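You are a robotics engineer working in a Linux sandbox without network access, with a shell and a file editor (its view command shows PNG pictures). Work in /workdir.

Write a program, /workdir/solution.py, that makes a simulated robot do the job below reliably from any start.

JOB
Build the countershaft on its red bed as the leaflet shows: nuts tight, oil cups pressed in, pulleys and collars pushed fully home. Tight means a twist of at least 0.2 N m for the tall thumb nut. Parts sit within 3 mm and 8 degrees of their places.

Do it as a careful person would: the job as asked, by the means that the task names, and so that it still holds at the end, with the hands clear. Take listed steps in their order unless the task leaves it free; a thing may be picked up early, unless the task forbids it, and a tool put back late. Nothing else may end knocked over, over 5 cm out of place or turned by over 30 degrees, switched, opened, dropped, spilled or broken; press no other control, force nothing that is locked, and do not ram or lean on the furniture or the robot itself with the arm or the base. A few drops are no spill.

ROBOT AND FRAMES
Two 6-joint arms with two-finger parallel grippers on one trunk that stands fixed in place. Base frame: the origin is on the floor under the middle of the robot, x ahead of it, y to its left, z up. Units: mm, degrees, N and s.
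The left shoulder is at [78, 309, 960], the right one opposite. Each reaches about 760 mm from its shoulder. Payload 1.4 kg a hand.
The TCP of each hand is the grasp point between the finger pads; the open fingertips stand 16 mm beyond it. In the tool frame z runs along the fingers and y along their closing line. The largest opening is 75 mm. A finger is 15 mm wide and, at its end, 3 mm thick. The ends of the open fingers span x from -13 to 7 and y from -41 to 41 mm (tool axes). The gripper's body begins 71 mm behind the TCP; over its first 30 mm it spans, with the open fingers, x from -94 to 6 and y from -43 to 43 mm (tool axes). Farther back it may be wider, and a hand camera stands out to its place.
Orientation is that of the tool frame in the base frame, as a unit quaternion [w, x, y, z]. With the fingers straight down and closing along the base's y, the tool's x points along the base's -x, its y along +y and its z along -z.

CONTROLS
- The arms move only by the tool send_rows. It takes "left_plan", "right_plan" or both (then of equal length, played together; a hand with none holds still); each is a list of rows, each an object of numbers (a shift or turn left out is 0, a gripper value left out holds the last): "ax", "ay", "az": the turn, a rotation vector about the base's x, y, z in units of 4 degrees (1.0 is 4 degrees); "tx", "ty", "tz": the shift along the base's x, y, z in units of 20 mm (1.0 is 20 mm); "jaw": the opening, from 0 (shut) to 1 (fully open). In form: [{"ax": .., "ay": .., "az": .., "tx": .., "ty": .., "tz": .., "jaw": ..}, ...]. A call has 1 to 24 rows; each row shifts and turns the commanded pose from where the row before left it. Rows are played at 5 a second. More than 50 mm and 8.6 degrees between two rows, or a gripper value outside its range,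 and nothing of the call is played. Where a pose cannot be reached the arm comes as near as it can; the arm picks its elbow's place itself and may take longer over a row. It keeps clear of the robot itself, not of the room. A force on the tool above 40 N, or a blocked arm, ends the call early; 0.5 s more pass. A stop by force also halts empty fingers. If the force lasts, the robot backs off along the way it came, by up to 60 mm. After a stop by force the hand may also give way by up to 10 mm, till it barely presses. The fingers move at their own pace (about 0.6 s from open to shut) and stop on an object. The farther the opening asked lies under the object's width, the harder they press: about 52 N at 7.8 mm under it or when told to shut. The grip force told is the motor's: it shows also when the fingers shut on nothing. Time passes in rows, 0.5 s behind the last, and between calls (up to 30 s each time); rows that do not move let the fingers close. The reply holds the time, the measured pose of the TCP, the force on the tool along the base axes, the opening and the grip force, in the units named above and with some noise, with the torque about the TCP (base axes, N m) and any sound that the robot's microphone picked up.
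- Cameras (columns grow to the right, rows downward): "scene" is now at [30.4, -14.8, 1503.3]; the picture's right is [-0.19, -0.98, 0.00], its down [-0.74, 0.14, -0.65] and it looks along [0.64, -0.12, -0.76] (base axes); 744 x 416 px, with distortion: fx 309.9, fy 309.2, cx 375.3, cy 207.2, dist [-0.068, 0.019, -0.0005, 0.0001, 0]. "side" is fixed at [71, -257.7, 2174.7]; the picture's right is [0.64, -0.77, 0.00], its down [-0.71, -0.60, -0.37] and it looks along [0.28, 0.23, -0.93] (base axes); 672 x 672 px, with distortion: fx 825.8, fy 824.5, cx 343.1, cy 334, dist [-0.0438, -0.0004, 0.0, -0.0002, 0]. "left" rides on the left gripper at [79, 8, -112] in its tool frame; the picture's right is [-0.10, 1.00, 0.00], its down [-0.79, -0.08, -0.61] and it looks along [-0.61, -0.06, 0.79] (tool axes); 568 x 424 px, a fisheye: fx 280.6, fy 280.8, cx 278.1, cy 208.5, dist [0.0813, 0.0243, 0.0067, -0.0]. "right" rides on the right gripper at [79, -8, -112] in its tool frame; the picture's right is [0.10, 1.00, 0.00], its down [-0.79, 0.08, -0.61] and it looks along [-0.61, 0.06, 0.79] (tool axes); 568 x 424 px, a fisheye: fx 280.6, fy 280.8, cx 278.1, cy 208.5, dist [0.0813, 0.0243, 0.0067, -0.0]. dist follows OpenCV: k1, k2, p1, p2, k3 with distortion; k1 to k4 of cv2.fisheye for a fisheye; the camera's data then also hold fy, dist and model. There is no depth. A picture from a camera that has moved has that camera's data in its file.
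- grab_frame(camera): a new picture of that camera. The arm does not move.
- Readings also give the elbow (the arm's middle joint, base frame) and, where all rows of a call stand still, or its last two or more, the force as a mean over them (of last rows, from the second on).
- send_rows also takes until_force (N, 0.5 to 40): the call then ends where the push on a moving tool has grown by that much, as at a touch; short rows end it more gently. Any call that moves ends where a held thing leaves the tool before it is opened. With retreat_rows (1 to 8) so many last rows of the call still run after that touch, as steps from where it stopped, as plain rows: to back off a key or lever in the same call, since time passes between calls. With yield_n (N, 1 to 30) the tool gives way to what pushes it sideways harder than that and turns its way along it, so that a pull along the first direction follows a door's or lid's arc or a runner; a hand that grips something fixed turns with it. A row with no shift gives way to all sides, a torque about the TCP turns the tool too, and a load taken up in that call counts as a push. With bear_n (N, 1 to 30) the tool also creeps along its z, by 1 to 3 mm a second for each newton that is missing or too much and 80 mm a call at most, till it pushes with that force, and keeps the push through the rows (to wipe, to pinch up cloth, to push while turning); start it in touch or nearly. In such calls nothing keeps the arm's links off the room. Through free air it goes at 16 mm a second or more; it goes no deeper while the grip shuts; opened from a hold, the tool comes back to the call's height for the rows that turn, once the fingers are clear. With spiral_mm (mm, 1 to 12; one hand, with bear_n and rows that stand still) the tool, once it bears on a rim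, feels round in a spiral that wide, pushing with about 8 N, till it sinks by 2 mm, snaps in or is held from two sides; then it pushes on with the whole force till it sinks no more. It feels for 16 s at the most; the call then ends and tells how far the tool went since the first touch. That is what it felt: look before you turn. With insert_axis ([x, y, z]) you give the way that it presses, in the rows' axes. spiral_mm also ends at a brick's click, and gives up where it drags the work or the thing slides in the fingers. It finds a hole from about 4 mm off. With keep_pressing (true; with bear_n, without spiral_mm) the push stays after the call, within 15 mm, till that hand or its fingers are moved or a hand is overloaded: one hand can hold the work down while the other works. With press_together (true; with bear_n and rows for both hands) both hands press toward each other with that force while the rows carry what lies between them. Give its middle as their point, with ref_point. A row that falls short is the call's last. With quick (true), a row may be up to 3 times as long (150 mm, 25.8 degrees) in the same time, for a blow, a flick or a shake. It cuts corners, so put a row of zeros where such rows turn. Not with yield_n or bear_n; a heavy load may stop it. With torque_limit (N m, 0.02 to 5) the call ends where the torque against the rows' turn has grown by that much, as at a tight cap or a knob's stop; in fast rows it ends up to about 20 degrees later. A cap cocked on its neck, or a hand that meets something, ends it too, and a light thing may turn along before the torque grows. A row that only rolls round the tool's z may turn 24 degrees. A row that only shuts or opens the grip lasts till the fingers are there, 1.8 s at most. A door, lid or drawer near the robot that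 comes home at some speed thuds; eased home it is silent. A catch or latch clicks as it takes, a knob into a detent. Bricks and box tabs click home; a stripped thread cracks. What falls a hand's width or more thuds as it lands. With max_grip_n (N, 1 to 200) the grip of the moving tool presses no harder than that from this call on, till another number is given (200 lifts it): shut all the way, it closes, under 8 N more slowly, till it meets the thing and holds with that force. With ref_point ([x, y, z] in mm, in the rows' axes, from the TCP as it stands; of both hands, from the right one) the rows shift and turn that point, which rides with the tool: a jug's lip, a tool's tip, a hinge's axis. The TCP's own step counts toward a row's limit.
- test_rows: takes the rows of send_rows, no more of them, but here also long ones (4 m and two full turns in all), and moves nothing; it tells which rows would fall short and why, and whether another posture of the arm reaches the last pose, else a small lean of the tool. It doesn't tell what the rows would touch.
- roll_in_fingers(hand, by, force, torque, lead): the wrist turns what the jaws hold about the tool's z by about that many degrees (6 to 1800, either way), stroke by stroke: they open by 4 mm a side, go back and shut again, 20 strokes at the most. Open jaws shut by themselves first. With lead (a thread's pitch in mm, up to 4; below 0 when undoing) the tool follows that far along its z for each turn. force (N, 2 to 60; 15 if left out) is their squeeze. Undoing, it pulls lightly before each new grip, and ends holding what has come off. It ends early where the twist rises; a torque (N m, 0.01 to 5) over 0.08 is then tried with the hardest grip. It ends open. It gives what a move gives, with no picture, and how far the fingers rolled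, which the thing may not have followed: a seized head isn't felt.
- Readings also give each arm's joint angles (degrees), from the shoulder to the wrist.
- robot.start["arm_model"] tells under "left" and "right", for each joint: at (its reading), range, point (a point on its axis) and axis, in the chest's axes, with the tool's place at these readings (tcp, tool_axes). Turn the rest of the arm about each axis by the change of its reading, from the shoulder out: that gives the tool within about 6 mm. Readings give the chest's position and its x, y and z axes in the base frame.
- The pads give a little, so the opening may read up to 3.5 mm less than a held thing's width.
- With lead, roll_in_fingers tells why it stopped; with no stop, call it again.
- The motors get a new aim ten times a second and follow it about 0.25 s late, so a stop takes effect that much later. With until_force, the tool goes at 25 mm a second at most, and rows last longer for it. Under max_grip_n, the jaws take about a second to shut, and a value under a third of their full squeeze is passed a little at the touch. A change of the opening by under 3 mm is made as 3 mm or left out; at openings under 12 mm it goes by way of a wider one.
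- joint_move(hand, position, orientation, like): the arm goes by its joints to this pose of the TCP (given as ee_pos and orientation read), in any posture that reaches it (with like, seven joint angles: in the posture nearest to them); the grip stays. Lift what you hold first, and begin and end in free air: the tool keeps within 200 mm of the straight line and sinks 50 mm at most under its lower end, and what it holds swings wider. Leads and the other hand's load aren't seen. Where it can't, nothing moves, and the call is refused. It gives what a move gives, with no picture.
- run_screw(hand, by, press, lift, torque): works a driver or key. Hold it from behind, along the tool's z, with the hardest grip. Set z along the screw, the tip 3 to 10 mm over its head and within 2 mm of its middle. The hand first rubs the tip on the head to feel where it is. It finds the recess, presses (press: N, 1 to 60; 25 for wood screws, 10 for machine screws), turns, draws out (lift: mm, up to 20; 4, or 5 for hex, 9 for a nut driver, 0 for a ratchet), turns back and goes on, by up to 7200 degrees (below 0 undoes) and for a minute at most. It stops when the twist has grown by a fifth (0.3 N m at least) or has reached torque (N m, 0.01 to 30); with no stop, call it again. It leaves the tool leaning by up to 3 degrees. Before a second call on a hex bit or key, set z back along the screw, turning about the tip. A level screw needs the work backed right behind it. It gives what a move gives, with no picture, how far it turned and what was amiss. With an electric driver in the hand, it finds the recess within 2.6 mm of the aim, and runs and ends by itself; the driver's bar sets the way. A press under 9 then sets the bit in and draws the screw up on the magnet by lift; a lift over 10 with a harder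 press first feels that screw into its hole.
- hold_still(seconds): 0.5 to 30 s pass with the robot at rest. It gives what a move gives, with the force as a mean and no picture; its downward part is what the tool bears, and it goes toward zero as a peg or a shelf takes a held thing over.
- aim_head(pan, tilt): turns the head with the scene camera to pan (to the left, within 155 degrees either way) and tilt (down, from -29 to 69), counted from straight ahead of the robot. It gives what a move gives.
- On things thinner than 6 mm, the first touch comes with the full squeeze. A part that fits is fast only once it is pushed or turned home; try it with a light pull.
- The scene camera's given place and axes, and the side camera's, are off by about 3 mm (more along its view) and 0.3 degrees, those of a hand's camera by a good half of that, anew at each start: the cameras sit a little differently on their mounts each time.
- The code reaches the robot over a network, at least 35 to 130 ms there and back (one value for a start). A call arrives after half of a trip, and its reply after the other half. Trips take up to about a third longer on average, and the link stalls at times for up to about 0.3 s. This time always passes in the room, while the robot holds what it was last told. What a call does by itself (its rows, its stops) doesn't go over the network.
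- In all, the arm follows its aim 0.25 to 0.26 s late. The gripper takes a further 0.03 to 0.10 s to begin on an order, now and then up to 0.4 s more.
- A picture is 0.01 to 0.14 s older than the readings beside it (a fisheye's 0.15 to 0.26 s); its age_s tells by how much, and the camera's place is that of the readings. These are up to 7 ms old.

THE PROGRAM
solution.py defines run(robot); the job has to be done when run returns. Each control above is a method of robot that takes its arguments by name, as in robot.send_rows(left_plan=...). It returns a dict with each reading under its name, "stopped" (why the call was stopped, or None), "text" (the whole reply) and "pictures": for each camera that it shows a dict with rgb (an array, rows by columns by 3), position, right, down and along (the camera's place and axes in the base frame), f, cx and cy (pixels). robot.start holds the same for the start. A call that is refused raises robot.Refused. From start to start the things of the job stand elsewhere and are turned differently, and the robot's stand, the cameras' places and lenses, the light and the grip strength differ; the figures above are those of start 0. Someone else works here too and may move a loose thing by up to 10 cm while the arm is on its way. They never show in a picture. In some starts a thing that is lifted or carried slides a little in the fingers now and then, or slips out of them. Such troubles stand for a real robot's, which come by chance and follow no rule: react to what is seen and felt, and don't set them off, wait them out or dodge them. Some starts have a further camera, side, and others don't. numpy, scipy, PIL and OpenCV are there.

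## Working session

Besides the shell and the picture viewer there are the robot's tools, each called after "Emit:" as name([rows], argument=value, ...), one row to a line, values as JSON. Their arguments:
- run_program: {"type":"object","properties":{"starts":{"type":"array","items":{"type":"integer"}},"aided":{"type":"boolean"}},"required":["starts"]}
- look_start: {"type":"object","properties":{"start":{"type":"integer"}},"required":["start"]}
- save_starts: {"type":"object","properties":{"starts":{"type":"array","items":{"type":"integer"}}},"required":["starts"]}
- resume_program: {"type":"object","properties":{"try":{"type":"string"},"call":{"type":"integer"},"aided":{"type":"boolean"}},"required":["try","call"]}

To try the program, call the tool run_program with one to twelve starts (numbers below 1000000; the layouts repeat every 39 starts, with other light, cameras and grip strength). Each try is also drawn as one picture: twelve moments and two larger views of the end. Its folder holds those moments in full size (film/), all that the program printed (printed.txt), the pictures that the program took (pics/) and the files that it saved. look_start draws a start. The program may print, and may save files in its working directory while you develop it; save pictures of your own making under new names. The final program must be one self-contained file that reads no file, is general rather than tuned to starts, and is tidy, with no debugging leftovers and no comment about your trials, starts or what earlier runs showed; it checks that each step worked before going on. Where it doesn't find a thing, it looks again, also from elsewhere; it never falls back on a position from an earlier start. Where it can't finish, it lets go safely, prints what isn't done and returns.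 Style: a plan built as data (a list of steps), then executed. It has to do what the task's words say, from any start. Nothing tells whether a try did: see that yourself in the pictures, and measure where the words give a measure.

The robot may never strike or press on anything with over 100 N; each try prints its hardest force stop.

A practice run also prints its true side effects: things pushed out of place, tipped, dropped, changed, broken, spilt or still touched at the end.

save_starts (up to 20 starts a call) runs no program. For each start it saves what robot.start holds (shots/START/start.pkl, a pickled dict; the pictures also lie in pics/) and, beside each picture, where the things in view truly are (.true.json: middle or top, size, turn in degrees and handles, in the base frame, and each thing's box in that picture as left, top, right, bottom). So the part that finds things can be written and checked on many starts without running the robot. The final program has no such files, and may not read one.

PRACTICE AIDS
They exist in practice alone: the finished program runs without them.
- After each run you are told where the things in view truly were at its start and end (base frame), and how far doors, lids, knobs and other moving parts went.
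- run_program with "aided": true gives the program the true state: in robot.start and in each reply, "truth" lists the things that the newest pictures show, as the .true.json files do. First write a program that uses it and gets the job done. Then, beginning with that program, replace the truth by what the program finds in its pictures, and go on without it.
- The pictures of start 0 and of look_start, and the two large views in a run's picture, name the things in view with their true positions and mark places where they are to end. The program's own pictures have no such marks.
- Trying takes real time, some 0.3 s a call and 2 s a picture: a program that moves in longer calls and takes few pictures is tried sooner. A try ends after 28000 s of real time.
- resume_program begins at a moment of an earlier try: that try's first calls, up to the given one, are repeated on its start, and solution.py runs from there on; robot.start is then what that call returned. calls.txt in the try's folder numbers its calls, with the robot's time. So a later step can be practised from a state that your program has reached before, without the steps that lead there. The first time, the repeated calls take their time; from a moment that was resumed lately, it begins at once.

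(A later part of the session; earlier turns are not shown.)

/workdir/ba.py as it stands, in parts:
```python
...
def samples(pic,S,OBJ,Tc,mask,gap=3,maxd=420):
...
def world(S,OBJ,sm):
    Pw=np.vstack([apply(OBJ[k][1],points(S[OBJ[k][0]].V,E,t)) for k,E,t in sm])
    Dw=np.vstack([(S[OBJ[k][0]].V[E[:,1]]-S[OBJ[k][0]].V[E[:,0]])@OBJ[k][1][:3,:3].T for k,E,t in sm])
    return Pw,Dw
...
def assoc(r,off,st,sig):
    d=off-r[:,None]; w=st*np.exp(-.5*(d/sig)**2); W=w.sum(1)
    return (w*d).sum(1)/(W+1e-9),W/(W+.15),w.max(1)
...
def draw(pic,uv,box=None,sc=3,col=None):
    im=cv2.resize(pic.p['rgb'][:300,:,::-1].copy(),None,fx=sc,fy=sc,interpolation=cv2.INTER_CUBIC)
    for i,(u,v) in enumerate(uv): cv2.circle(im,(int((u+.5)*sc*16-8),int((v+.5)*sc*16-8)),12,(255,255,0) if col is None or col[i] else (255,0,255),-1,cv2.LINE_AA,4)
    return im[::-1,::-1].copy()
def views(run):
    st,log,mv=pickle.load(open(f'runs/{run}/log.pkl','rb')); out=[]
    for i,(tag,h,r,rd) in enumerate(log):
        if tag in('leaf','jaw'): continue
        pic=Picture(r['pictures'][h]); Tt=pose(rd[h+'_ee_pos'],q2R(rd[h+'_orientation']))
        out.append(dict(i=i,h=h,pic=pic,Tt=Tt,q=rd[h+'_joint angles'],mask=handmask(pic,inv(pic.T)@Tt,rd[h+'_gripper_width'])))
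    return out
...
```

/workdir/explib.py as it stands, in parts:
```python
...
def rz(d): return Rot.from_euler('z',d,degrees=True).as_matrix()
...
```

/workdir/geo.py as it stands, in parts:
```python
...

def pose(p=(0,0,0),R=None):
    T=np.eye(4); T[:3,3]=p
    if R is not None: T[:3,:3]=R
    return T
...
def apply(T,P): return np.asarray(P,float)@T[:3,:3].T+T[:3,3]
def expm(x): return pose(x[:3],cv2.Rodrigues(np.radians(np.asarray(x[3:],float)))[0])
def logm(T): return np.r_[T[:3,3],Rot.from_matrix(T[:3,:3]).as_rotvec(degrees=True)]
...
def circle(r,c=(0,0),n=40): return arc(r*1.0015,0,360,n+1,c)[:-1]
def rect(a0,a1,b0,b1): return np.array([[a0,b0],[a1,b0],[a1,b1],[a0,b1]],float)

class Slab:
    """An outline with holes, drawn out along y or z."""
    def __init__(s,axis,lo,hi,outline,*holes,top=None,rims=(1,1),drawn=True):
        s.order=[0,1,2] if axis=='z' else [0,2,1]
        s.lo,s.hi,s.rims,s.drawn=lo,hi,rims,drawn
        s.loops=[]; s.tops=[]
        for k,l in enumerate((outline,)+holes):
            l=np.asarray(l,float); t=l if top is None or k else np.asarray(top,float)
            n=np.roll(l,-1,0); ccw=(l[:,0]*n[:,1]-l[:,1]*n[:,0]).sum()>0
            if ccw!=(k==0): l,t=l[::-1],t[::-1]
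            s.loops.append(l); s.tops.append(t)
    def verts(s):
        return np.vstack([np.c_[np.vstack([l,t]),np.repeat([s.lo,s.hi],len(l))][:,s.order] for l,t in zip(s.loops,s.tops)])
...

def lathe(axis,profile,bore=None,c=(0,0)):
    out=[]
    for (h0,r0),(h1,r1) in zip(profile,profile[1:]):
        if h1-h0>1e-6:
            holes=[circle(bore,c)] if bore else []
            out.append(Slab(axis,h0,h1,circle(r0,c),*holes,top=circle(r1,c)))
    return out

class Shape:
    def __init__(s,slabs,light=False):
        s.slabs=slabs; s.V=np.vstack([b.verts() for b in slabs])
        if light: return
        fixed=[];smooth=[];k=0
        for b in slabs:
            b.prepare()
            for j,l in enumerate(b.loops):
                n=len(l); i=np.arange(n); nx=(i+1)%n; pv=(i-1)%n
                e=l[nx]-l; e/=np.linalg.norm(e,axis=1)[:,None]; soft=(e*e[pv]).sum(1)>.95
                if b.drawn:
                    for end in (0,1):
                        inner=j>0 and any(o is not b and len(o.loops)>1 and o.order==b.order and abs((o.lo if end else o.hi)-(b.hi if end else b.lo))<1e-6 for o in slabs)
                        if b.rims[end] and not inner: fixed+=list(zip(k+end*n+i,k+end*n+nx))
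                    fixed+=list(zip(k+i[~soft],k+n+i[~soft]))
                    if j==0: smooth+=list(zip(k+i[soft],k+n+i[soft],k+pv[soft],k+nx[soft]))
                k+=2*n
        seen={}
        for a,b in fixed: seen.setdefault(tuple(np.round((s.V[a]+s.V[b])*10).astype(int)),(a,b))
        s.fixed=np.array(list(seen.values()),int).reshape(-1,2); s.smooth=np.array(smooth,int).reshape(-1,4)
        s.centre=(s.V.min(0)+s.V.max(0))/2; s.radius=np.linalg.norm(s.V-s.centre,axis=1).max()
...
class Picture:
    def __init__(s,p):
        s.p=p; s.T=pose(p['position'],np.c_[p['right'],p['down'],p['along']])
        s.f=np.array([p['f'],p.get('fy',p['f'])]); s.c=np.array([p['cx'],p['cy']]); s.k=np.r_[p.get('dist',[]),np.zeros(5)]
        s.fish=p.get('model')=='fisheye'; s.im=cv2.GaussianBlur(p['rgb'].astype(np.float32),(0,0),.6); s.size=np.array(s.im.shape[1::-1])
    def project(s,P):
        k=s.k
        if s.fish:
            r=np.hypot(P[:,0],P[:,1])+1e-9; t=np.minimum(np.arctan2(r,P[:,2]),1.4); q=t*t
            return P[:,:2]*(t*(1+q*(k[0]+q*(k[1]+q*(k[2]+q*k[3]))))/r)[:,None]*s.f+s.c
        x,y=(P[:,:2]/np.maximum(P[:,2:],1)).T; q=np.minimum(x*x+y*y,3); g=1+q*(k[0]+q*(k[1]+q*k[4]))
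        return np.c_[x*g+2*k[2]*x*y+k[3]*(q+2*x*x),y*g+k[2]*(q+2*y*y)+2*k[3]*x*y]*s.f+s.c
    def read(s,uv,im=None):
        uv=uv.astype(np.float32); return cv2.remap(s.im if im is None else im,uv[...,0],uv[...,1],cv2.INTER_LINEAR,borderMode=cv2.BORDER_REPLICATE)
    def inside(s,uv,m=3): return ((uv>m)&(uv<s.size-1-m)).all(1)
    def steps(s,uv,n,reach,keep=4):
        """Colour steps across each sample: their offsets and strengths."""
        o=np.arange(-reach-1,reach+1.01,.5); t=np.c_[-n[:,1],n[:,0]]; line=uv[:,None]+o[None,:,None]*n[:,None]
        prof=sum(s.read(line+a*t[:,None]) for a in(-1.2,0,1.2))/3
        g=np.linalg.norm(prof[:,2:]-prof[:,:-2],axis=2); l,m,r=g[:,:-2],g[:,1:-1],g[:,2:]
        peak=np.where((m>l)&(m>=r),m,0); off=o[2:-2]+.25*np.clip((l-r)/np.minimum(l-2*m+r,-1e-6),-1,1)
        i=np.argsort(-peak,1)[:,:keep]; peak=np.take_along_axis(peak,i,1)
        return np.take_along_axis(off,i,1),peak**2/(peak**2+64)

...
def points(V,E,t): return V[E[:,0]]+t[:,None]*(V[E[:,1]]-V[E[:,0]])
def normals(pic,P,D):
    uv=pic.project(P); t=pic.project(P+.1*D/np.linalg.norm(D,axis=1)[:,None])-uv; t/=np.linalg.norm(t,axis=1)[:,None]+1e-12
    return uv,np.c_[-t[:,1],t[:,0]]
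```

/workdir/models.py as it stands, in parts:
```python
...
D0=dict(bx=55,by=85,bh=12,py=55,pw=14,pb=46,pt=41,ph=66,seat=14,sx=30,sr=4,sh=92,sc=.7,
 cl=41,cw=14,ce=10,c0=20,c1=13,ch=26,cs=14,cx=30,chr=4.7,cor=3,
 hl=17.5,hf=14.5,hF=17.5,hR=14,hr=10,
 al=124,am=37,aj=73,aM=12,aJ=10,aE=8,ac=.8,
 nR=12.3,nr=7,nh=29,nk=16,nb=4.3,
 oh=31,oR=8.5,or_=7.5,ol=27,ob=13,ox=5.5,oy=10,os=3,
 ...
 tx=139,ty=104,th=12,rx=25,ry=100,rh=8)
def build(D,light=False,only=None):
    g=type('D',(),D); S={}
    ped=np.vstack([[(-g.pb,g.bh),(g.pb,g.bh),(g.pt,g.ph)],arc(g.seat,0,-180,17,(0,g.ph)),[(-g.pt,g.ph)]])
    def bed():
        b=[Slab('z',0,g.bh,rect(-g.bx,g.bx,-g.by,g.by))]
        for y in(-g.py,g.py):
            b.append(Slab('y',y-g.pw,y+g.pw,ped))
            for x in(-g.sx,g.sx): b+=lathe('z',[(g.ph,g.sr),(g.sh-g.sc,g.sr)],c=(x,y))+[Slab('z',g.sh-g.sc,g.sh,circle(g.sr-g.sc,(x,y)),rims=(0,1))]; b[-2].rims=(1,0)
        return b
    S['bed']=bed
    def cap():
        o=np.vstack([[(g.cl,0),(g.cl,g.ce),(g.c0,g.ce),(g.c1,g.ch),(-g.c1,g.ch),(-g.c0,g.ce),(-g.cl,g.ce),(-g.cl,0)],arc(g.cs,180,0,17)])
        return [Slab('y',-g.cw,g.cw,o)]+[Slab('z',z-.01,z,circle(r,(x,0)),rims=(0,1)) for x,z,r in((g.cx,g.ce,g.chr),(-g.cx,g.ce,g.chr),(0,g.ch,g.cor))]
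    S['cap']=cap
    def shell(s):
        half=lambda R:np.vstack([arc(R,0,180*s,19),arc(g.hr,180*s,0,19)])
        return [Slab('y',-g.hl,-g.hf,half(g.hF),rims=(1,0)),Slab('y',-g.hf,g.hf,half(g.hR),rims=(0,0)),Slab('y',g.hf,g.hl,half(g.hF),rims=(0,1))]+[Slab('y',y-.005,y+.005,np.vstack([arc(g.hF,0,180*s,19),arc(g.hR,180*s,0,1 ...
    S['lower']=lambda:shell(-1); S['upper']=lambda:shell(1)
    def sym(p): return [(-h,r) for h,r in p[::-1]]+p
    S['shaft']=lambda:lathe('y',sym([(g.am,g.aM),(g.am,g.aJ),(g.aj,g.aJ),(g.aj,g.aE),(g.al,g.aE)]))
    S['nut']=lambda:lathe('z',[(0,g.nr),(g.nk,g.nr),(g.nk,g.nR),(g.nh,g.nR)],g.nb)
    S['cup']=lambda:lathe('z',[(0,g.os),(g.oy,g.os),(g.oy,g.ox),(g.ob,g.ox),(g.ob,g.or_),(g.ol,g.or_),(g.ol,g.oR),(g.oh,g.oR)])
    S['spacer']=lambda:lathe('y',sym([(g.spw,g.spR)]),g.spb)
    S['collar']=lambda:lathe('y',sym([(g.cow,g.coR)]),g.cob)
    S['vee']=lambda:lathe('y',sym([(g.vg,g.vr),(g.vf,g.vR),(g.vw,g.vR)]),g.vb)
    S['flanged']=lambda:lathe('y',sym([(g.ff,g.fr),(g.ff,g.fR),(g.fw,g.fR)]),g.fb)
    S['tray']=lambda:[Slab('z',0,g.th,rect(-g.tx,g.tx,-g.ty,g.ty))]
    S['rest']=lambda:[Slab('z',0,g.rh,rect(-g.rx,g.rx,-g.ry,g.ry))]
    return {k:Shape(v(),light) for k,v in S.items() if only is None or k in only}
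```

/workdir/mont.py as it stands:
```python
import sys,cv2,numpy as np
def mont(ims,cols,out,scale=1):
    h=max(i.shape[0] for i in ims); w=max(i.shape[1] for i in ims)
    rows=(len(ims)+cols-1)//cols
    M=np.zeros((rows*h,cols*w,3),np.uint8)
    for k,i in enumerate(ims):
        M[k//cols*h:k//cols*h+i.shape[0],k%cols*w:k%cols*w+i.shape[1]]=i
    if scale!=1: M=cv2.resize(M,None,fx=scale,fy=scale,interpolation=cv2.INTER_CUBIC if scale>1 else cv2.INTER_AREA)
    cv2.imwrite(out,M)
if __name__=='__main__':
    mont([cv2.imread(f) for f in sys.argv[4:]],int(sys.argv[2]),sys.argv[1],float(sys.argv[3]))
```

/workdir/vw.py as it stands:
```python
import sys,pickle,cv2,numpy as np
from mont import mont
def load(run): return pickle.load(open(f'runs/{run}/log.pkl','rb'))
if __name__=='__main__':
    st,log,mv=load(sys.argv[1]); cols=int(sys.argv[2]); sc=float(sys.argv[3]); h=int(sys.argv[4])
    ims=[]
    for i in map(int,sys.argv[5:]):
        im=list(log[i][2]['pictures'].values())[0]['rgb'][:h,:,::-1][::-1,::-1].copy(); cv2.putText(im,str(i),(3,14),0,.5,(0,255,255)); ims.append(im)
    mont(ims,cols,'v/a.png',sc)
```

View /workdir/v/a.png

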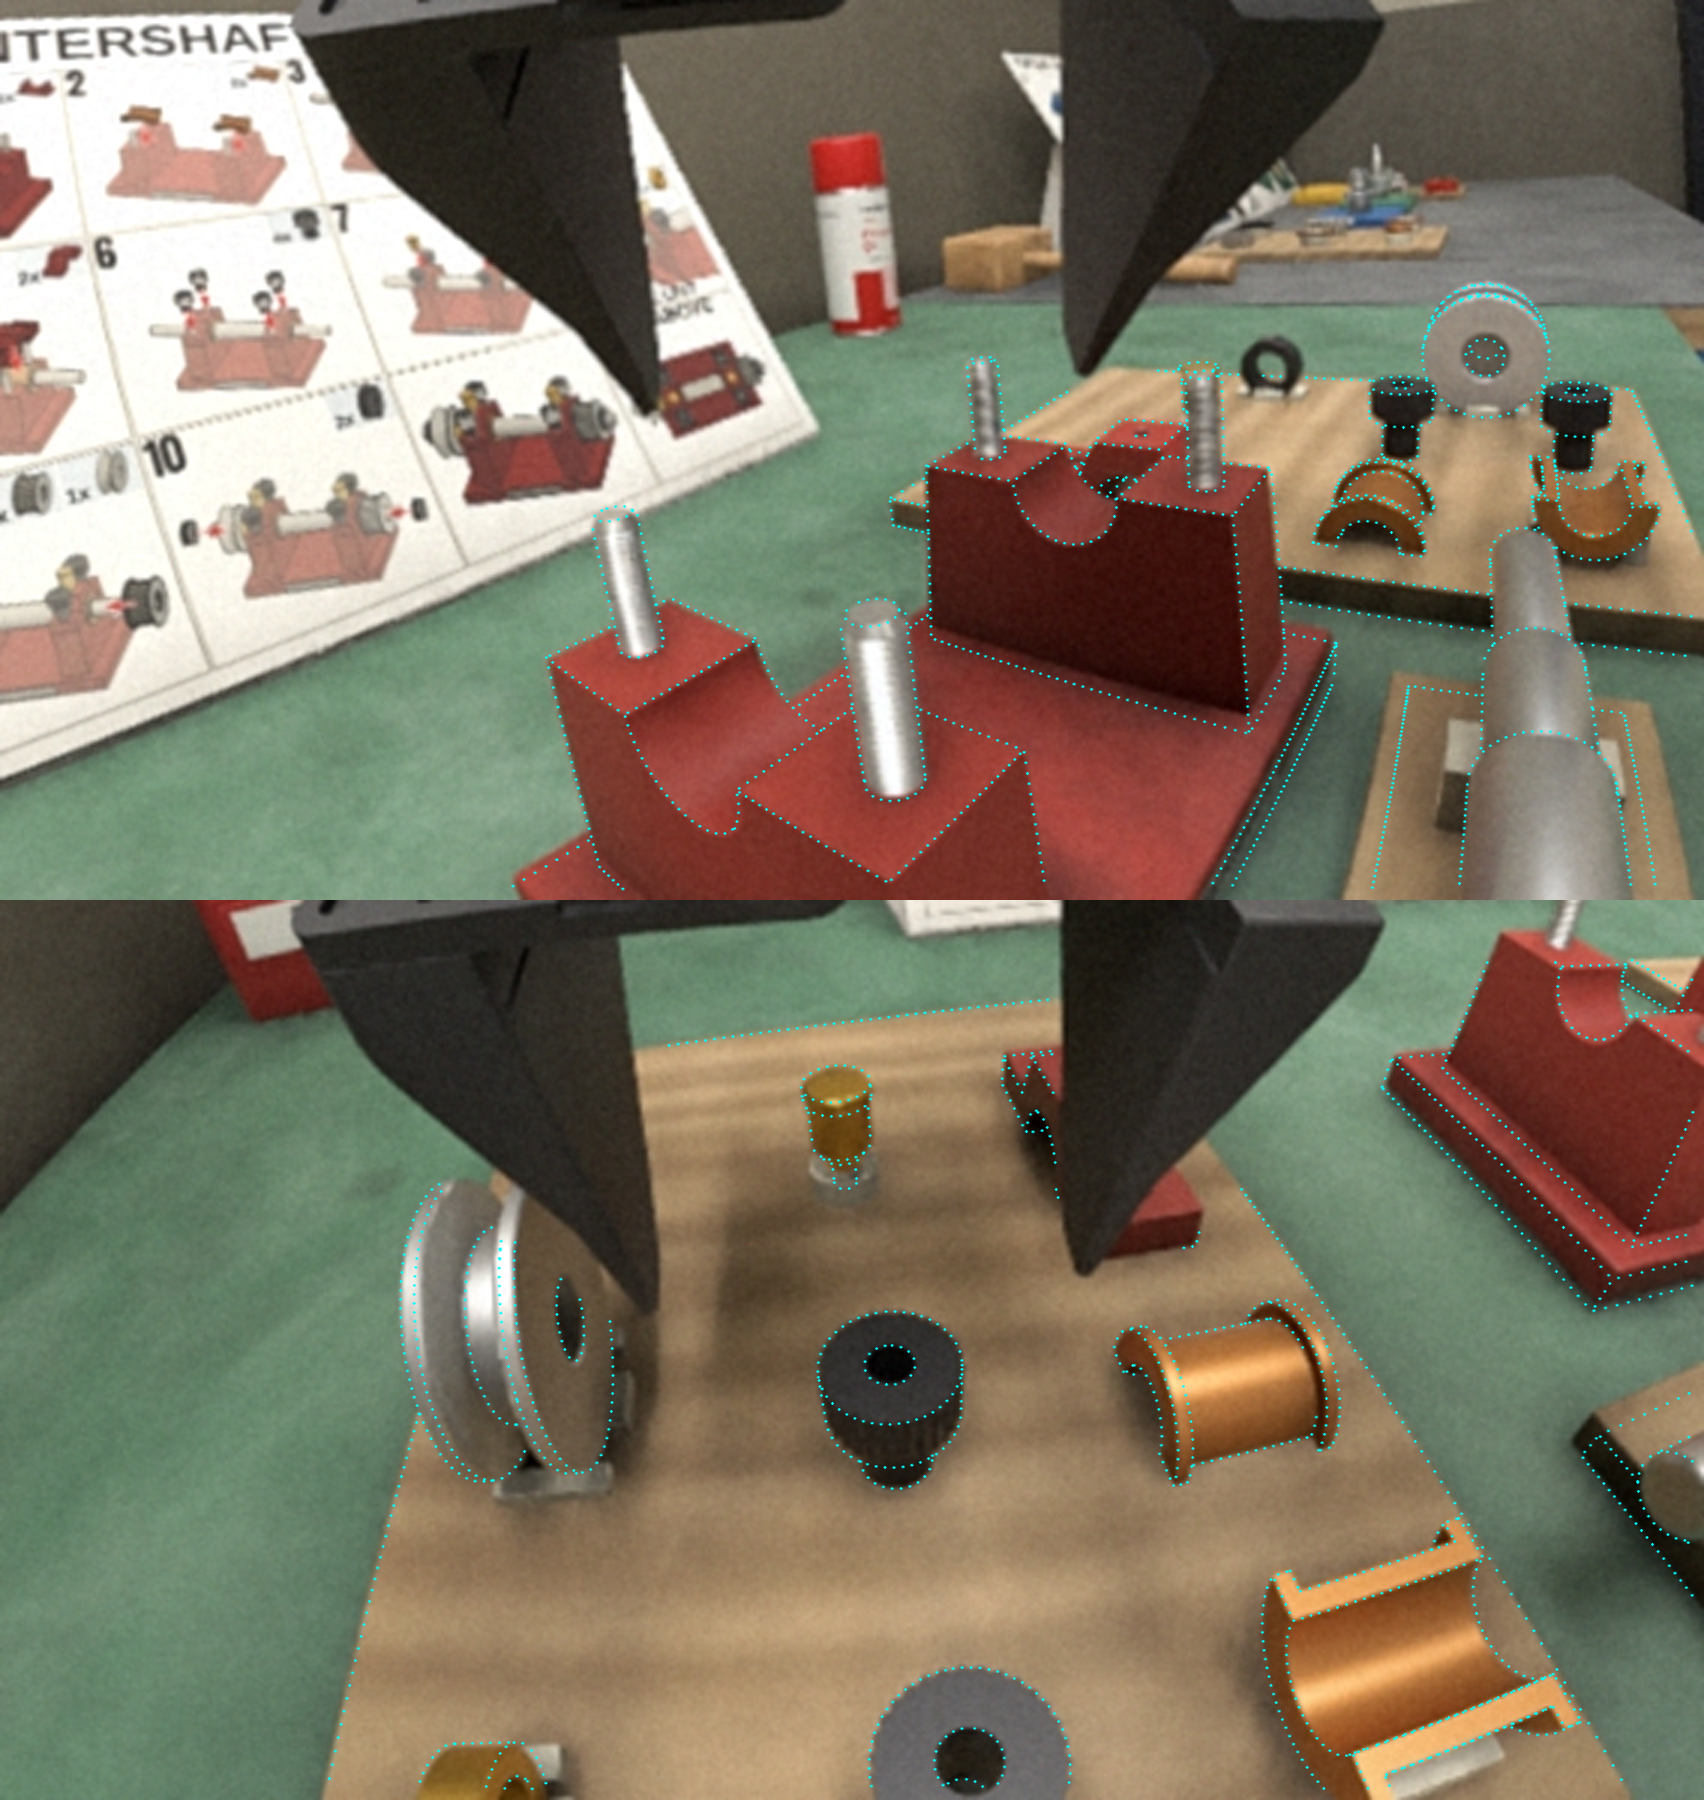

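```bash
cd /workdir; cat > ba2.py <<'E'
from ba import *
import scipy.sparse as sp
def run_ba(VS,cams,OBJ,D,fixed=(),sigs=(3,2,1.5,1,.8,.7,.7),intr=True,loose=('shaft','spacer','vee','collar','flanged','lower','cup')):
    names=[k for k in D if k not in fixed]; nD=len(names); nO=len(OBJ); nC=len(VS); N=nD+6*nO+6*nC+10
    for sig in sigs:
        S=build(D); dS={}
        for n in names:
            S2=build({**D,n:D[n]+.01},light=True); dS[n]={k:(S2[k].V-S[k].V)/.01 for k in S if np.abs(S2[k].V-S[k].V).max()>0}
        Js=[];offs=[];sts=[];who=[]
        for ci,v in enumerate(VS):
            pic=v['pic']; Tc=cams[v['i']]; sm=samples(pic,S,OBJ,Tc,v['mask'],maxd=300)
            for k,E,t in sm:
                n_,T=OBJ[k]; M=inv(Tc)@T; Pl=points(S[n_].V,E,t); Pc=apply(M,Pl); uv,n=normals(pic,Pc,(S[n_].V[E[:,1]]-S[n_].V[E[:,0]])@M[:3,:3].T)
                G=np.stack([((pic.project(Pc+e*.01)-uv)*n).sum(1)/.01 for e in np.eye(3)],1); Gl=G@M[:3,:3]
                J=np.zeros((len(t),N),np.float32)
                for j,nm in enumerate(names):
                    if n_ in dS[nm]: J[:,j]=(points(dS[nm][n_],E,t)*Gl).sum(1)
                J[:,nD+6*k:nD+6*k+6]=np.c_[Gl,np.radians(np.cross(Pl,Gl))]
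                o=nD+6*nO+6*ci; J[:,o:o+6]=-np.c_[G,np.radians(np.cross(Pc,G))]
                o=N-10+5*(v['h']=='right'); d=uv-pic.c; r2=((d/pic.f)**2).sum(1)
                J[:,o:o+5]=np.c_[d*n/pic.f,n,(d*n).sum(1)*r2*.01]
                off,st=pic.steps(uv,n,np.ceil(2.5*sig)); Js.append(sp.csr_matrix(J)); offs.append(off); sts.append(st); who+=[n_]*len(t)
        J=sp.vstack(Js).tocsr().astype(float); off=np.vstack(offs); st=np.vstack(sts); x=np.zeros(N); who=np.array(who)
        pr=np.ones(N)*1.; pr[:nD]=1
        for k,(n_,T) in enumerate(OBJ):
            if n_ not in loose: pr[nD+6*k+2:nD+6*k+5]=1e8
            if n_ in('nut','cup'): pr[nD+6*k+5]=1e8
            if n_ in('shaft','spacer','vee','collar','flanged'): pr[nD+6*k+4]=1e8
        pr[nD:nD+6]=1e8; pr[-10:]=1 if intr else 1e9
        for it in range(8):
            d,w,q=assoc(J@x,off,st,sig); H=(J.T@sp.diags(w)@J).toarray()+np.diag(pr); x+=np.linalg.solve(H,J.T@(w*d)-pr*x)
        for j,n in enumerate(names): D[n]+=x[j]
        for k in range(nO): OBJ[k][1]=OBJ[k][1]@expm(x[nD+6*k:nD+6*k+6])
        for ci,v in enumerate(VS):
            o=nD+6*nO+6*ci; cams[v['i']]=cams[v['i']]@expm(x[o:o+6])
            y=x[N-10+5*(v['h']=='right'):][:5]; pic=v['pic']; pic.f=pic.f+y[:2]; pic.c=pic.c+y[2:4]; pic.k=pic.k+np.r_[y[4]*.01,np.zeros(len(pic.k)-1)]
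        print(sig,len(d),'q',q.mean().round(3),'rms',np.sqrt((w*d*d).sum()/w.sum()).round(3))
    sd=np.sqrt(np.diag(np.linalg.inv(H)))*.5
    print(' '.join(f'{n}={D[n]:.2f}'+('?' if sd[j]>.08 else '') for j,n in enumerate(names)))
    print({str(n):round(float(q[who==n].mean()),2) for n in set(who)})
    for v in(VS[0],VS[-1]): print(v['pic'].f,v['pic'].c,v['pic'].k[0])
    for n,T in OBJ: print(n,logm(T))
    S=build(D)
    for v in VS:
        pic=v['pic']; T=cams[v['i']]; Pw,Dw=world(S,OBJ,samples(pic,S,OBJ,T,v['mask'])); uv,n=normals(pic,apply(inv(T),Pw),Dw@T[:3,:3]); off,st=pic.steps(uv,n,2)
        cv2.imwrite(f"v/o{v['i']}.png",draw(pic,uv,col=assoc(np.zeros(len(uv)),off,st,.7)[2]>.3))
if __name__=='__main__':
    cams,OBJ,D=pickle.load(open('ba0.pkl','rb')); VS=[v for v in views('006_start0') if v['i'] not in(50,52,54,55)]
    D.update(bh=14,rx=30,ry=105)
    run_ba(VS,cams,OBJ,D,fixed=('by','sc','ac','os','oy'))
    pickle.dump((cams,OBJ,D),open('ba1.pkl','wb'))
E
time python3 ba2.py
```

```text
3 47334 q 0.848 rms 0.688
2 46743 q 0.835 rms 0.507Traceback (most recent call last):
  File "/workdir/ba2.py", line 50, in <module>
    run_ba(VS,cams,OBJ,D,fixed=('by','sc','ac','os','oy'))
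    ~~~~~~^^^^^^^^^^^^^^^^^^^^^^^^^^^^^^^^^^^^^^^^^^^^^^^^
  File "/workdir/ba2.py", line 8, in run_ba
    S2=build({**D,n:D[n]+.01},light=True); dS[n]={k:(S2[k].V-S[k].V)/.01 for k in S if np.abs(S2[k].V-S[k].V).max()>0}
                                                                                              ~~~~~~~^~~~~~~
ValueError: operands could not be broadcast together with shapes (160,3) (240,3) 

real	0m4.263s
user	0m4.160s
sys	0m0.296s
```

```bash
cd /workdir; sed -i 's/(g.oy,g.os),(g.oy,g.ox)/(g.ob-3,g.os),(g.ob-3,g.ox)/' models.py; time python3 ba2.py; python3 mont.py v/a.png 1 1 v/o21.png v/o49.png
```

```text
3 47334 q 0.848 rms 0.687
2 46825 q 0.835 rms 0.507
1.5 47048 q 0.822 rms 0.443
1 47060 q 0.786 rms 0.415
0.8 46854 q 0.76 rms 0.398
0.7 46852 q 0.742 rms 0.379
0.7 46342 q 0.743 rms 0.377
bx=54.57 bh=14.95 py=55.34 pw=13.95 pb=45.78 pt=41.16 ph=65.60 seat=14.30 sx=31.37 sr=2.56 sh=92.09 cl=41.04 cw=13.97 ce=11.52 c0=20.31 c1=13.26 ch=25.52 cs=14.26 cx=30.07 chr=4.08 cor=2.81 hl=17.51 hf=14.54 hF=17.25 hR=13.98 hr=10.13 al=123.33 am=36.67 aj=73.63 aM=12.13 aJ=10.00 aE=8.04 nR=12.27 nr=7.03 nh=28.95 nk=17.16 nb=4.07 oh=28.87? oR=8.24 or_=7.84 ol=28.54? ob=4.66? ox=4.49? spR=12.84 spw=4.61 spb=8.05 coR=15.16 cow=5.64 cob=8.15 vR=28.75 vw=9.89 vf=6.42 vr=19.47 vg=3.05 vb=8.17 fR=27.14 fw=13.56 ff=13.56 fr=21.92 fb=9.93 tx=140.46 ty=105.24 th=11.05 rx=29.84 ry=100.16 rh=10.90
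{'spacer': 0.71, 'collar': 0.62, 'upper': 0.74, 'cup': 0.66, 'lower': 0.77, 'bed': 0.66, 'rest': 0.84, 'flanged': 0.66, 'vee': 0.63, 'cap': 0.8, 'tray': 0.86, 'nut': 0.82, 'shaft': 0.67}
[280.5  280.29] [276.51 208.08] 0.0813737437255085
[280.76 280.4 ] [278.09 208.52] 0.08145498675502005
bed [587.   4. 740.  -0.  -0.  -2.]
shaft [478.18  28.   773.62   0.07   0.     2.49]
rest [478.    28.07 740.     0.    -0.     2.51]
tray [572.22 281.01 740.     0.     0.    -0.52]
tray [ 567.73 -221.31  740.      0.      0.     -0.53]
lower [466.17 213.52 773.69   0.14  -0.47  -0.53]
upper [531.22 212.93 752.     0.     0.    -0.45]
cap [616.62 212.19 752.     0.     0.    -0.46]
nut [466.75 281.77 752.     0.     0.    -0.  ]
nut [531.94 281.19 752.     0.     0.    -0.  ]
cup [617.74 280.92 755.76   1.64  -1.21  -0.  ]
lower [ 462.9  -151.85  773.58   -0.13   -0.47   -0.41]
upper [ 528.08 -152.45  752.     -0.     -0.     -0.43]
cap [ 613.6  -153.31  752.     -0.      0.     -0.53]
nut [ 462.3  -220.11  752.     -0.      0.      0.  ]
nut [ 527.66 -220.74  752.      0.     -0.      0.  ]
cup [ 614.01 -222.08  755.69   -1.83   -1.77    0.04]
spacer [466.88 350.14 765.25   0.14   0.01  -0.58]
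vee [553.21 349.34 781.01   0.33   0.    -0.5 ]
collar [638.4  348.65 766.44   0.29  -0.     0.34]
flanged [ 496.35 -289.67  778.42    0.45    0.     -0.13]
collar [ 597.9  -289.89  766.47   -0.43   -0.01   -1.08]
real	0m15.644s
user	0m15.430s
sys	0m0.484s
```

View /workdir/v/a.png

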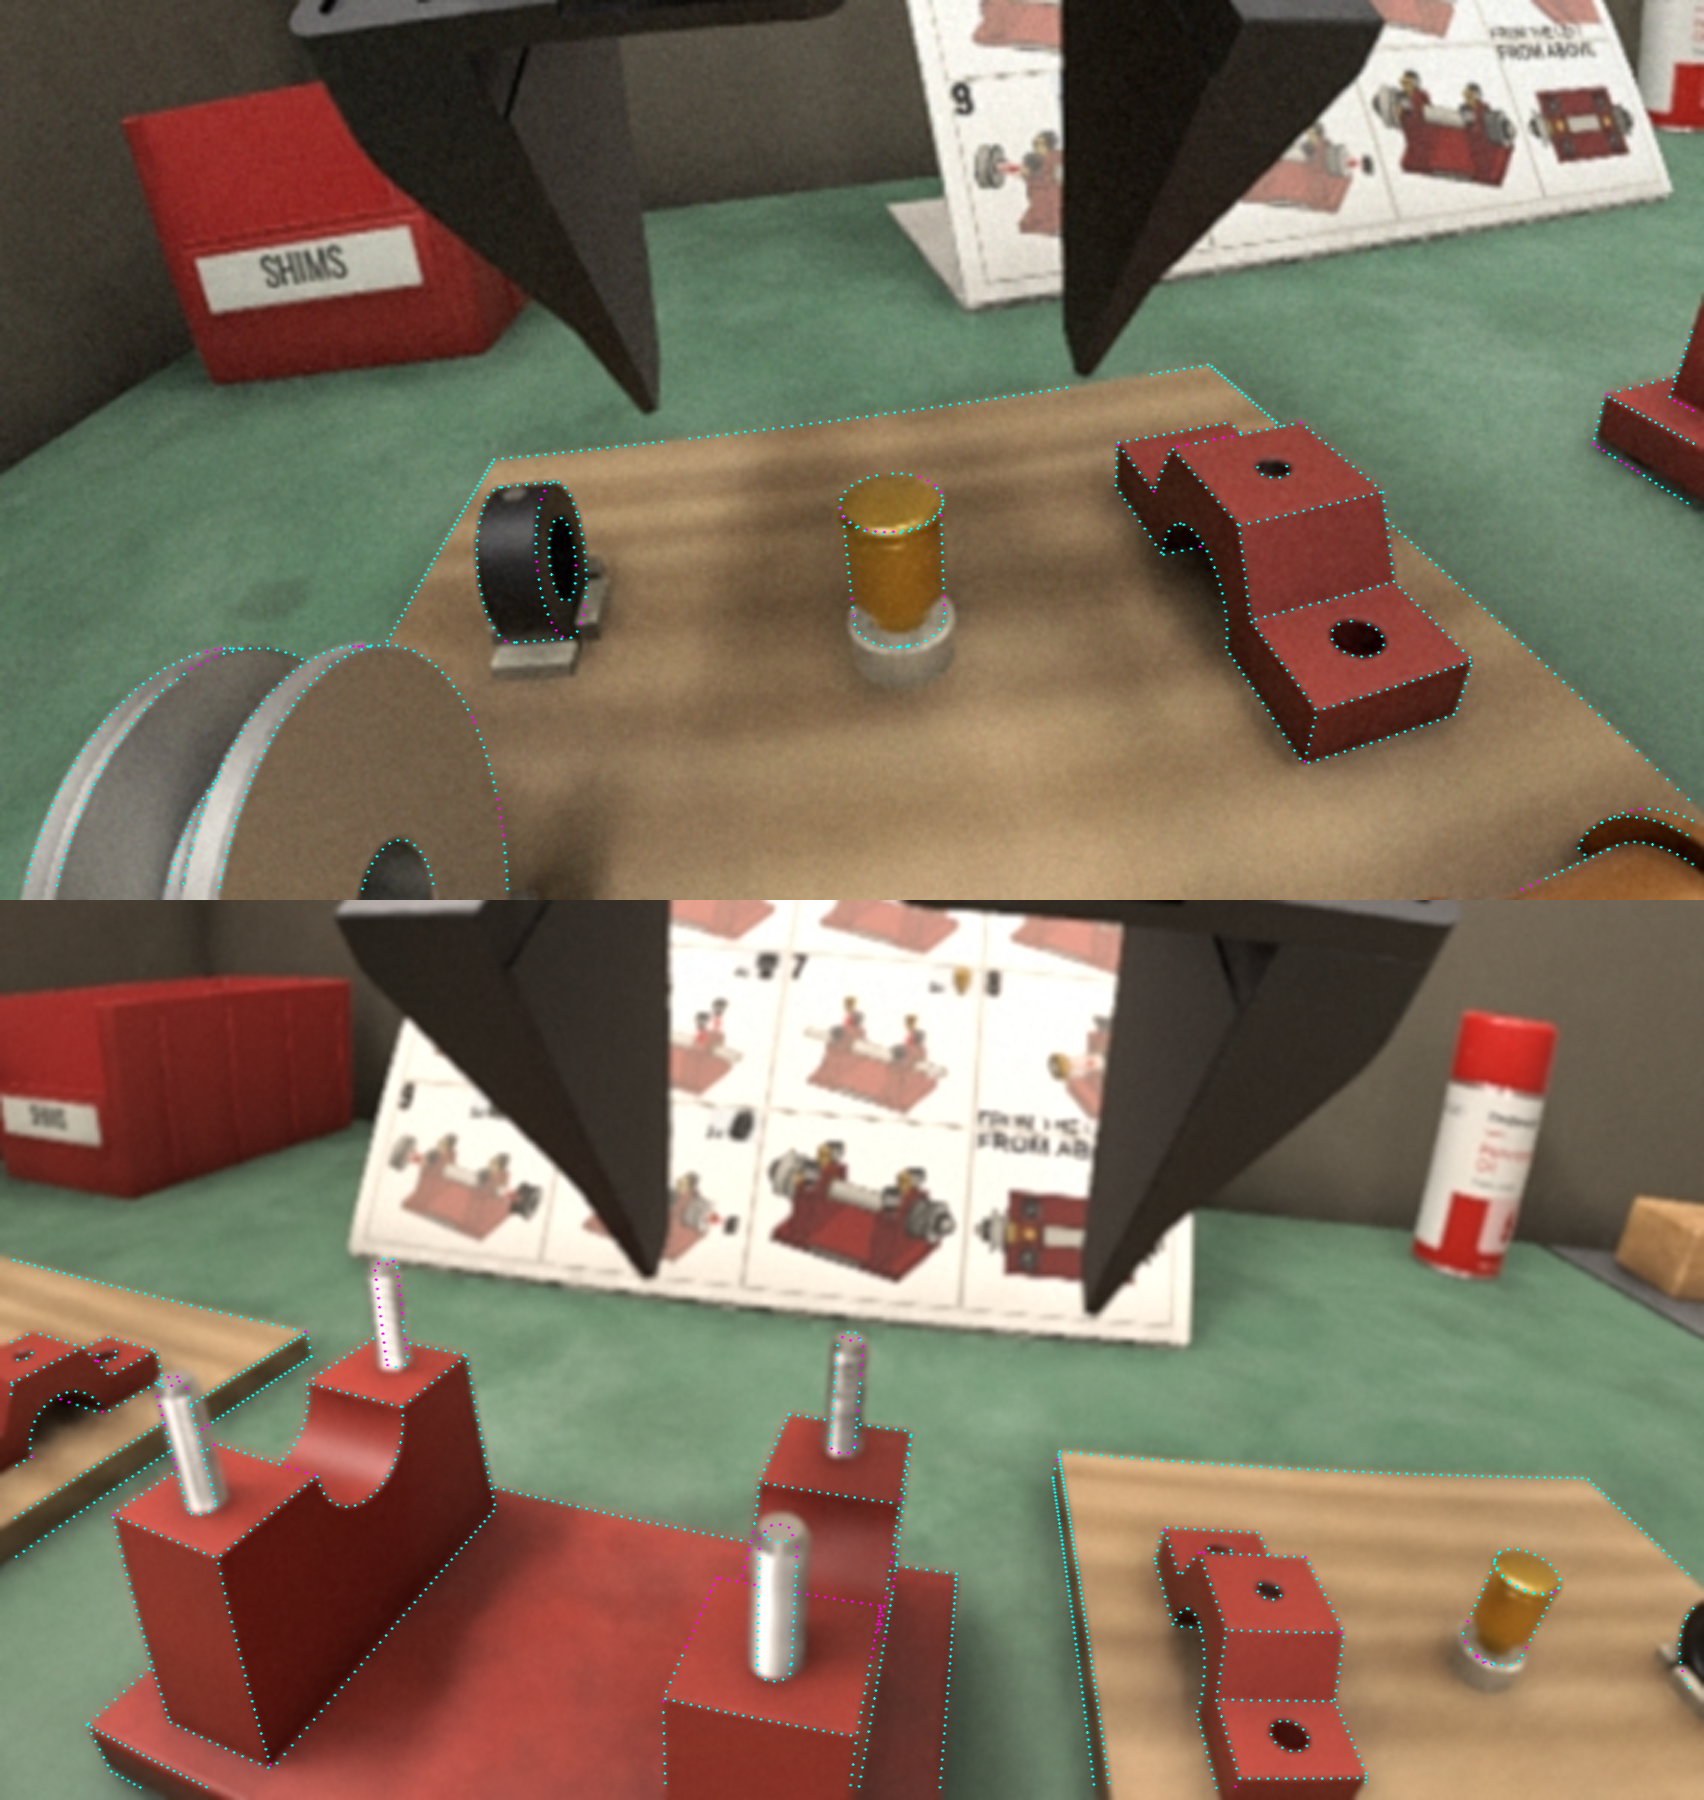

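```bash
cd /workdir; python3 - <<'E'
s=open('geo.py').read()
s=s.replace("def steps(s,uv,n,reach,keep=4):","def steps(s,uv,n,reach,luma=1.,keep=4):")
s=s.replace("g=np.linalg.norm(prof[:,2:]-prof[:,:-2],axis=2);","""d=prof[:,2:]-prof[:,:-2]; level=np.linalg.norm(prof,axis=2).mean(1)[:,None]+10
        g=np.sqrt((np.cross(d,prof[:,1:-1])**2).sum(2)*(2/level)**2+(d*d).sum(2)*np.reshape(luma,(-1,1))**2)*(200/level)**(1-1/GAMMA);""")
s=s.replace("s.im=cv2.GaussianBlur(p['rgb'].astype(np.float32),(0,0),.6)","s.im=cv2.GaussianBlur(128*(p['rgb'].astype(np.float32)/128)**GAMMA,(0,0),.6)")
s=s.replace("def pose(","import os\nGAMMA=float(os.environ.get('GAMMA',1))\ndef pose(",1)
s=s.replace("top=None,rims=(1,1),drawn=True):","top=None,rims=(1,1),drawn=True,luma=1.):\n        s.luma=luma")
s=s.replace("def lathe(axis,profile,bore=None,c=(0,0)):","def lathe(axis,profile,bore=None,c=(0,0),luma=1.):").replace("top=circle(r1,c)))","top=circle(r1,c),luma=luma))")
s=s.replace("        if light: return\n","        if light: return\n        s.luma=np.concatenate([np.full(len(b.verts()),b.luma) for b in slabs])\n")
s+='''def lumas(shape,E): return np.where(np.abs(E[:,0]-E[:,1])>1,shape.luma[E[:,0]],np.maximum(shape.luma[E[:,0]],.5))
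'''
open('geo.py','w').write(s)
s=open('models.py').read()
s=s.replace("lathe('z',[(g.ph,g.sr),(g.sh-g.sc,g.sr)],c=(x,y))","lathe('z',[(g.ph,g.sr),(g.sh-g.sc,g.sr)],c=(x,y),luma=.12)")
s=s.replace("(g.aj,g.aE),(g.al,g.aE)]))","(g.aj,g.aE),(g.al,g.aE)]),luma=.15)")
s=s.replace("(g.ol,g.oR),(g.oh,g.oR)])","(g.ol,g.oR),(g.oh,g.oR)],luma=.3)")
s=s.replace("half(g.hR),rims=(0,0))","half(g.hR),rims=(0,0),luma=.5)")
s=s.replace("    return {k:Shape","""    def box(x0,x1,y0,y1,z1): return Slab('z',0,z1,rect(x0,x1,y0,y1))
    def cradle(a,b,w,h,c,d,l,k): return [box(s*a,s*b,-w,w,h) for s in(-1,1)]+[box(-l,l,s*c,s*d,k) for s in(-1,1)]
    for n in 'spacer','collar','vee','flanged':
        S['k'+n]=lambda n=n:cradle(*[D['k'+n+str(i)] for i in range(8)])
    S['kcup']=lambda:lathe('z',[(0,g.kr),(g.kh,g.kr)])
    S['klower']=lambda:[box(s*g.ka,s*g.kb,-g.kw,g.kw,g.kz) for s in(-1,1)]
    S['kshaft']=lambda:[box(s*g.qa,s*g.qb,t*g.qc,t*g.qd,g.qz) for s in(-1,1) for t in(-1,1)]
    return {k:Shape""")
s=s.replace("def build(","""D0.update(kr=8.3,kh=9,ka=11,kb=18,kw=11,kz=13,qa=8,qb=18,qc=50,qd=64,qz=19)
for n,v in dict(spacer=(10,16,7,4.5,5.6,9.6,7,5),collar=(11,17,8,4.5,6.6,10.6,7,5),vee=(15,21,12,4.5,10.6,14.6,7,5),flanged=(15,21,17,4.5,15.6,19.6,7,5)).items():
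    for i,a in enumerate(v): D0['k'+n+str(i)]=a
def build(""")
open('models.py','w').write(s)
s=open('ba2.py').read()
s=s.replace("off,st=pic.steps(uv,n,np.ceil(2.5*sig));","off,st=pic.steps(uv,n,np.ceil(2.5*sig),lumas(S[n_],E));")
s=s.replace("pr[nD:nD+6]=1e8;","pr[nD+18:nD+30]=1e8;").replace("if n_ in('nut','cup')","if n_[0]=='k': pr[nD+6*k:nD+6*k+6]=1e8\n            if n_ in('nut','cup','cap','upper'): pr[nD+6*k:nD+6*k+6]=1e8\n            if n_ in('nut','cup')")
s=s[:s.index("if __name__")]+'''if __name__=='__main__':
    cams,_,D=pickle.load(open('ba1.pkl','rb')); VS=[v for v in views('006_start0') if v['i'] not in(50,52,54,55)]
    D={**D0,**D}; D.update(sr=4,sx=30,ob=13,ol=27,oh=31,ox=5,or_=7.5,fw=15,ff=12.5,bh=15)
    G=pose((570,30,0))@pose(R=rz(.5))@pose((-570,-30,0)); cams={k:G@T for k,T in cams.items()}; OBJ[0][1]=G@OBJ[0][1]
    OBJ+=[['k'+n,P(*T[:2,3],752)] for n,T in OBJ if n in('spacer','collar','vee','flanged','cup','lower')]+[['kshaft',P(478.4,27.3,751,3)]]
    OBJ[1][1]=P(478.4,27.3,774,3);OBJ[2][1]=P(478.4,27.3,740,3)
    run_ba(VS,cams,OBJ,D,fixed=('sc','ac','os','oy'),sigs=(2,1.5,1,.8,.7,.7),intr=False,loose=('shaft','spacer','vee','collar','flanged','lower'))
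    pickle.dump((cams,OBJ,D),open('ba2.pkl','wb'))
'''
s=s.replace("for n,T in OBJ: print(n,logm(T))","for n,T in OBJ:\n        if n in loose+('bed','rest'): print(n,logm(T))")
open('ba2.py','w').write(s)
E
for g in 2.2 1 1.5; do echo G $g; GAMMA=$g python3 ba2.py | tail -16 | head -$([ $g = 1.5 ] && echo 16 || echo 3); done
```

```text
G 2.2
0.7 52396 q 0.781 rms 0.402
0.7 52134 q 0.783 rms 0.4
bx=54.41 by=84.67 bh=15.51 py=55.05 pw=13.93 pb=45.90 pt=41.25 ph=65.86 seat=14.22 sx=30.05 sr=3.64 sh=91.93 cl=40.94 cw=13.93 ce=12.07 c0=20.54 c1=13.26 ch=25.90 cs=14.66 cx=30.10 chr=4.40 cor=3.16 hl=17.38 hf=14.57 hF=17.47 hR=13.90 hr=10.17 al=122.83 am=36.30 aj=73.31 aM=11.97 aJ=9.75 aE=7.76 nR=12.28 nr=7.22 nh=29.14 nk=17.12 nb=4.31 oh=30.53 oR=8.44 or_=8.06 ol=30.48 ob=13.24 ox=6.50 spR=12.95 spw=4.56 spb=8.07 coR=15.34 cow=6.01 cob=9.67 vR=28.74 vw=9.73 vf=6.46 vr=19.25 vg=3.16 vb=8.33 fR=26.63 fw=14.67 ff=12.19 fr=21.71 fb=10.10 tx=139.66 ty=104.55 th=11.49 rx=29.59 ry=99.55 rh=11.39 kr=8.85 kh=8.08 ka=9.10? kb=16.89 kw=10.83 kz=10.93 qa=4.55? qb=15.83 qc=50.27 qd=62.91 qz=15.64 kspacer0=10.22 kspacer1=15.69 kspacer2=6.91 kspacer3=4.03? kspacer4=6.37 kspacer5=9.94 kspacer6=6.75 kspacer7=5.05? kcollar0=11.18 kcollar1=16.98 kcollar2=7.87 kcollar3=3.51 kcollar4=7.19 kcollar5=10.93 kcollar6=7.11 kcollar7=4.47 kvee0=16.46 kvee1=22.20 kvee2=11.97 kvee3=3.60 kvee4=11.39 kvee5=14.94 kvee6=5.41 kvee7=5.11? kflanged0=15.21 kflanged1=18.99 kflanged2=17.02 kflanged3=3.81? kflanged4=15.48 kflanged5=19.74 kflanged6=5.62 kflanged7=3.70?
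G 1
0.7 51648 q 0.74 rms 0.394
0.7 51663 q 0.741 rms 0.393
bx=54.37 by=84.65 bh=14.98 py=55.07 pw=13.88 pb=45.60 pt=41.09 ph=65.33 seat=14.25 sx=30.03 sr=3.79 sh=91.59 cl=40.85 cw=13.91 ce=11.40 c0=20.25 c1=13.21 ch=25.33 cs=14.16 cx=29.93 chr=4.07 cor=2.81 hl=17.44 hf=14.49 hF=17.14 hR=13.89 hr=10.05 al=122.86 am=36.44 aj=73.35 aM=12.08 aJ=9.93 aE=7.90 nR=12.21 nr=7.01 nh=28.71 nk=17.00 nb=4.06 oh=29.93? oR=8.28? or_=7.73 ol=30.66 ob=12.54 ox=6.01 spR=12.77 spw=4.62 spb=8.04 coR=15.09 cow=5.64 cob=8.04 vR=28.72 vw=9.83 vf=6.39 vr=19.46 vg=3.07 vb=8.20 fR=26.50 fw=14.81 ff=12.05 fr=21.81 fb=9.86 tx=139.77 ty=104.73 th=11.10 rx=29.72 ry=99.69 rh=10.92 kr=8.93 kh=7.69 ka=9.48? kb=16.90 kw=10.95 kz=10.58 qa=4.62? qb=15.77 qc=50.02 qd=63.00 qz=15.23 kspacer0=10.15 kspacer1=15.74 kspacer2=6.93 kspacer3=3.63? kspacer4=6.16 kspacer5=10.04 kspacer6=6.85 kspacer7=4.77? kcollar0=10.83 kcollar1=17.04 kcollar2=7.97 kcollar3=3.07 kcollar4=6.91 kcollar5=11.01 kcollar6=7.26 kcollar7=4.02 kvee0=15.66 kvee1=22.01 kvee2=11.93 kvee3=2.63 kvee4=11.24 kvee5=15.07 kvee6=5.59 kvee7=4.72? kflanged0=14.96 kflanged1=18.59 kflanged2=16.98 kflanged3=2.77? kflanged4=15.32 kflanged5=19.73 kflanged6=5.70 kflanged7=3.10?
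G 1.5
0.7 51782 q 0.773 rms 0.39
0.7 51797 q 0.773 rms 0.39
bx=54.39 by=84.67 bh=15.21 py=55.06 pw=13.91 pb=45.74 pt=41.16 ph=65.57 seat=14.23 sx=30.04 sr=3.73 sh=91.74 cl=40.88 cw=13.92 ce=11.70 c0=20.39 c1=13.24 ch=25.59 cs=14.38 cx=30.01 chr=4.22 cor=2.96 hl=17.41 hf=14.53 hF=17.30 hR=13.89 hr=10.10 al=122.87 am=36.39 aj=73.34 aM=12.04 aJ=9.85 aE=7.83 nR=12.24 nr=7.12 nh=28.91 nk=17.05 nb=4.19 oh=30.41? oR=8.23? or_=8.07 ol=30.36 ob=10.14 ox=4.89? spR=12.88 spw=4.59 spb=8.07 coR=15.20 cow=5.67 cob=8.18 vR=28.73 vw=9.78 vf=6.42 vr=19.33 vg=3.11 vb=8.25 fR=26.55 fw=14.75 ff=12.11 fr=21.77 fb=9.97 tx=139.70 ty=104.65 th=11.28 rx=29.67 ry=99.65 rh=11.11 kr=8.86 kh=7.83 ka=9.26? kb=16.91 kw=10.91 kz=10.75 qa=4.60? qb=15.78 qc=50.61 qd=62.95 qz=15.40 kspacer0=10.19 kspacer1=15.74 kspacer2=6.92 kspacer3=3.86? kspacer4=6.26 kspacer5=9.99 kspacer6=6.82 kspacer7=4.91? kcollar0=10.91 kcollar1=16.97 kcollar2=7.97 kcollar3=3.24 kcollar4=7.09 kcollar5=10.97 kcollar6=7.17 kcollar7=4.18 kvee0=16.14 kvee1=22.14 kvee2=12.00 kvee3=3.28 kvee4=11.10 kvee5=14.89 kvee6=7.02 kvee7=4.14 kflanged0=15.26 kflanged1=19.12 kflanged2=17.02 kflanged3=3.87? kflanged4=15.38 kflanged5=19.81 kflanged6=5.65 kflanged7=3.44?
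{'cup': 0.61, 'vee': 0.69, 'upper': 0.78, 'nut': 0.85, 'klower': 0.68, 'bed': 0.72, 'shaft': 0.57, 'tray': 0.91, 'kvee': 0.6, 'kcollar': 0.71, 'spacer': 0.75, 'kflanged': 0.55, 'collar': 0.66, 'kshaft': 0.55, 'rest': 0.89, 'cap': 0.85, 'lower': 0.83, 'flanged': 0.71, 'kcup': 0.73, 'kspacer': 0.76}
[280.6 280.8] [278.1 208.5] 0.08129999441169196
[280.6 280.8] [278.1 208.5] 0.08130000007541854
bed [587.25   4.43 740.    -0.     0.    -1.51]
shaft [478.65  27.39 773.7    0.06   0.     3.  ]
rest [478.52  27.5  740.     0.    -0.     3.  ]
lower [465.03 212.03 773.71   0.09  -0.66  -0.01]
lower [ 465.04 -151.9   773.58   -0.08   -0.57    0.03]
spacer [464.54 347.98 765.17  -0.1    0.    -0.19]
vee [550.61 347.98 780.96   0.17  -0.    -0.1 ]
collar [635.45 347.94 766.52   0.16  -0.01   0.82]
flanged [ 499.24 -287.87  778.74   -0.11   -0.      0.01]
collar [ 600.27 -288.06  766.29   -0.35    0.     -0.62]
```

```bash
cd /workdir; sed -i "s/os.environ.get('GAMMA',1)/os.environ.get('GAMMA',2.2)/" geo.py; python3 - <<'E'
from crop import *
st,log,mv=load('006_start0'); ims=[]
def g(i): return list(log[i][2]['pictures'].values())[0]['rgb'][:220,:,::-1][::-1,::-1]
mont([g(54),g(55),g(56),g(15)],2,'v/a.png',1.6)
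E
```

```text
(no output)
```

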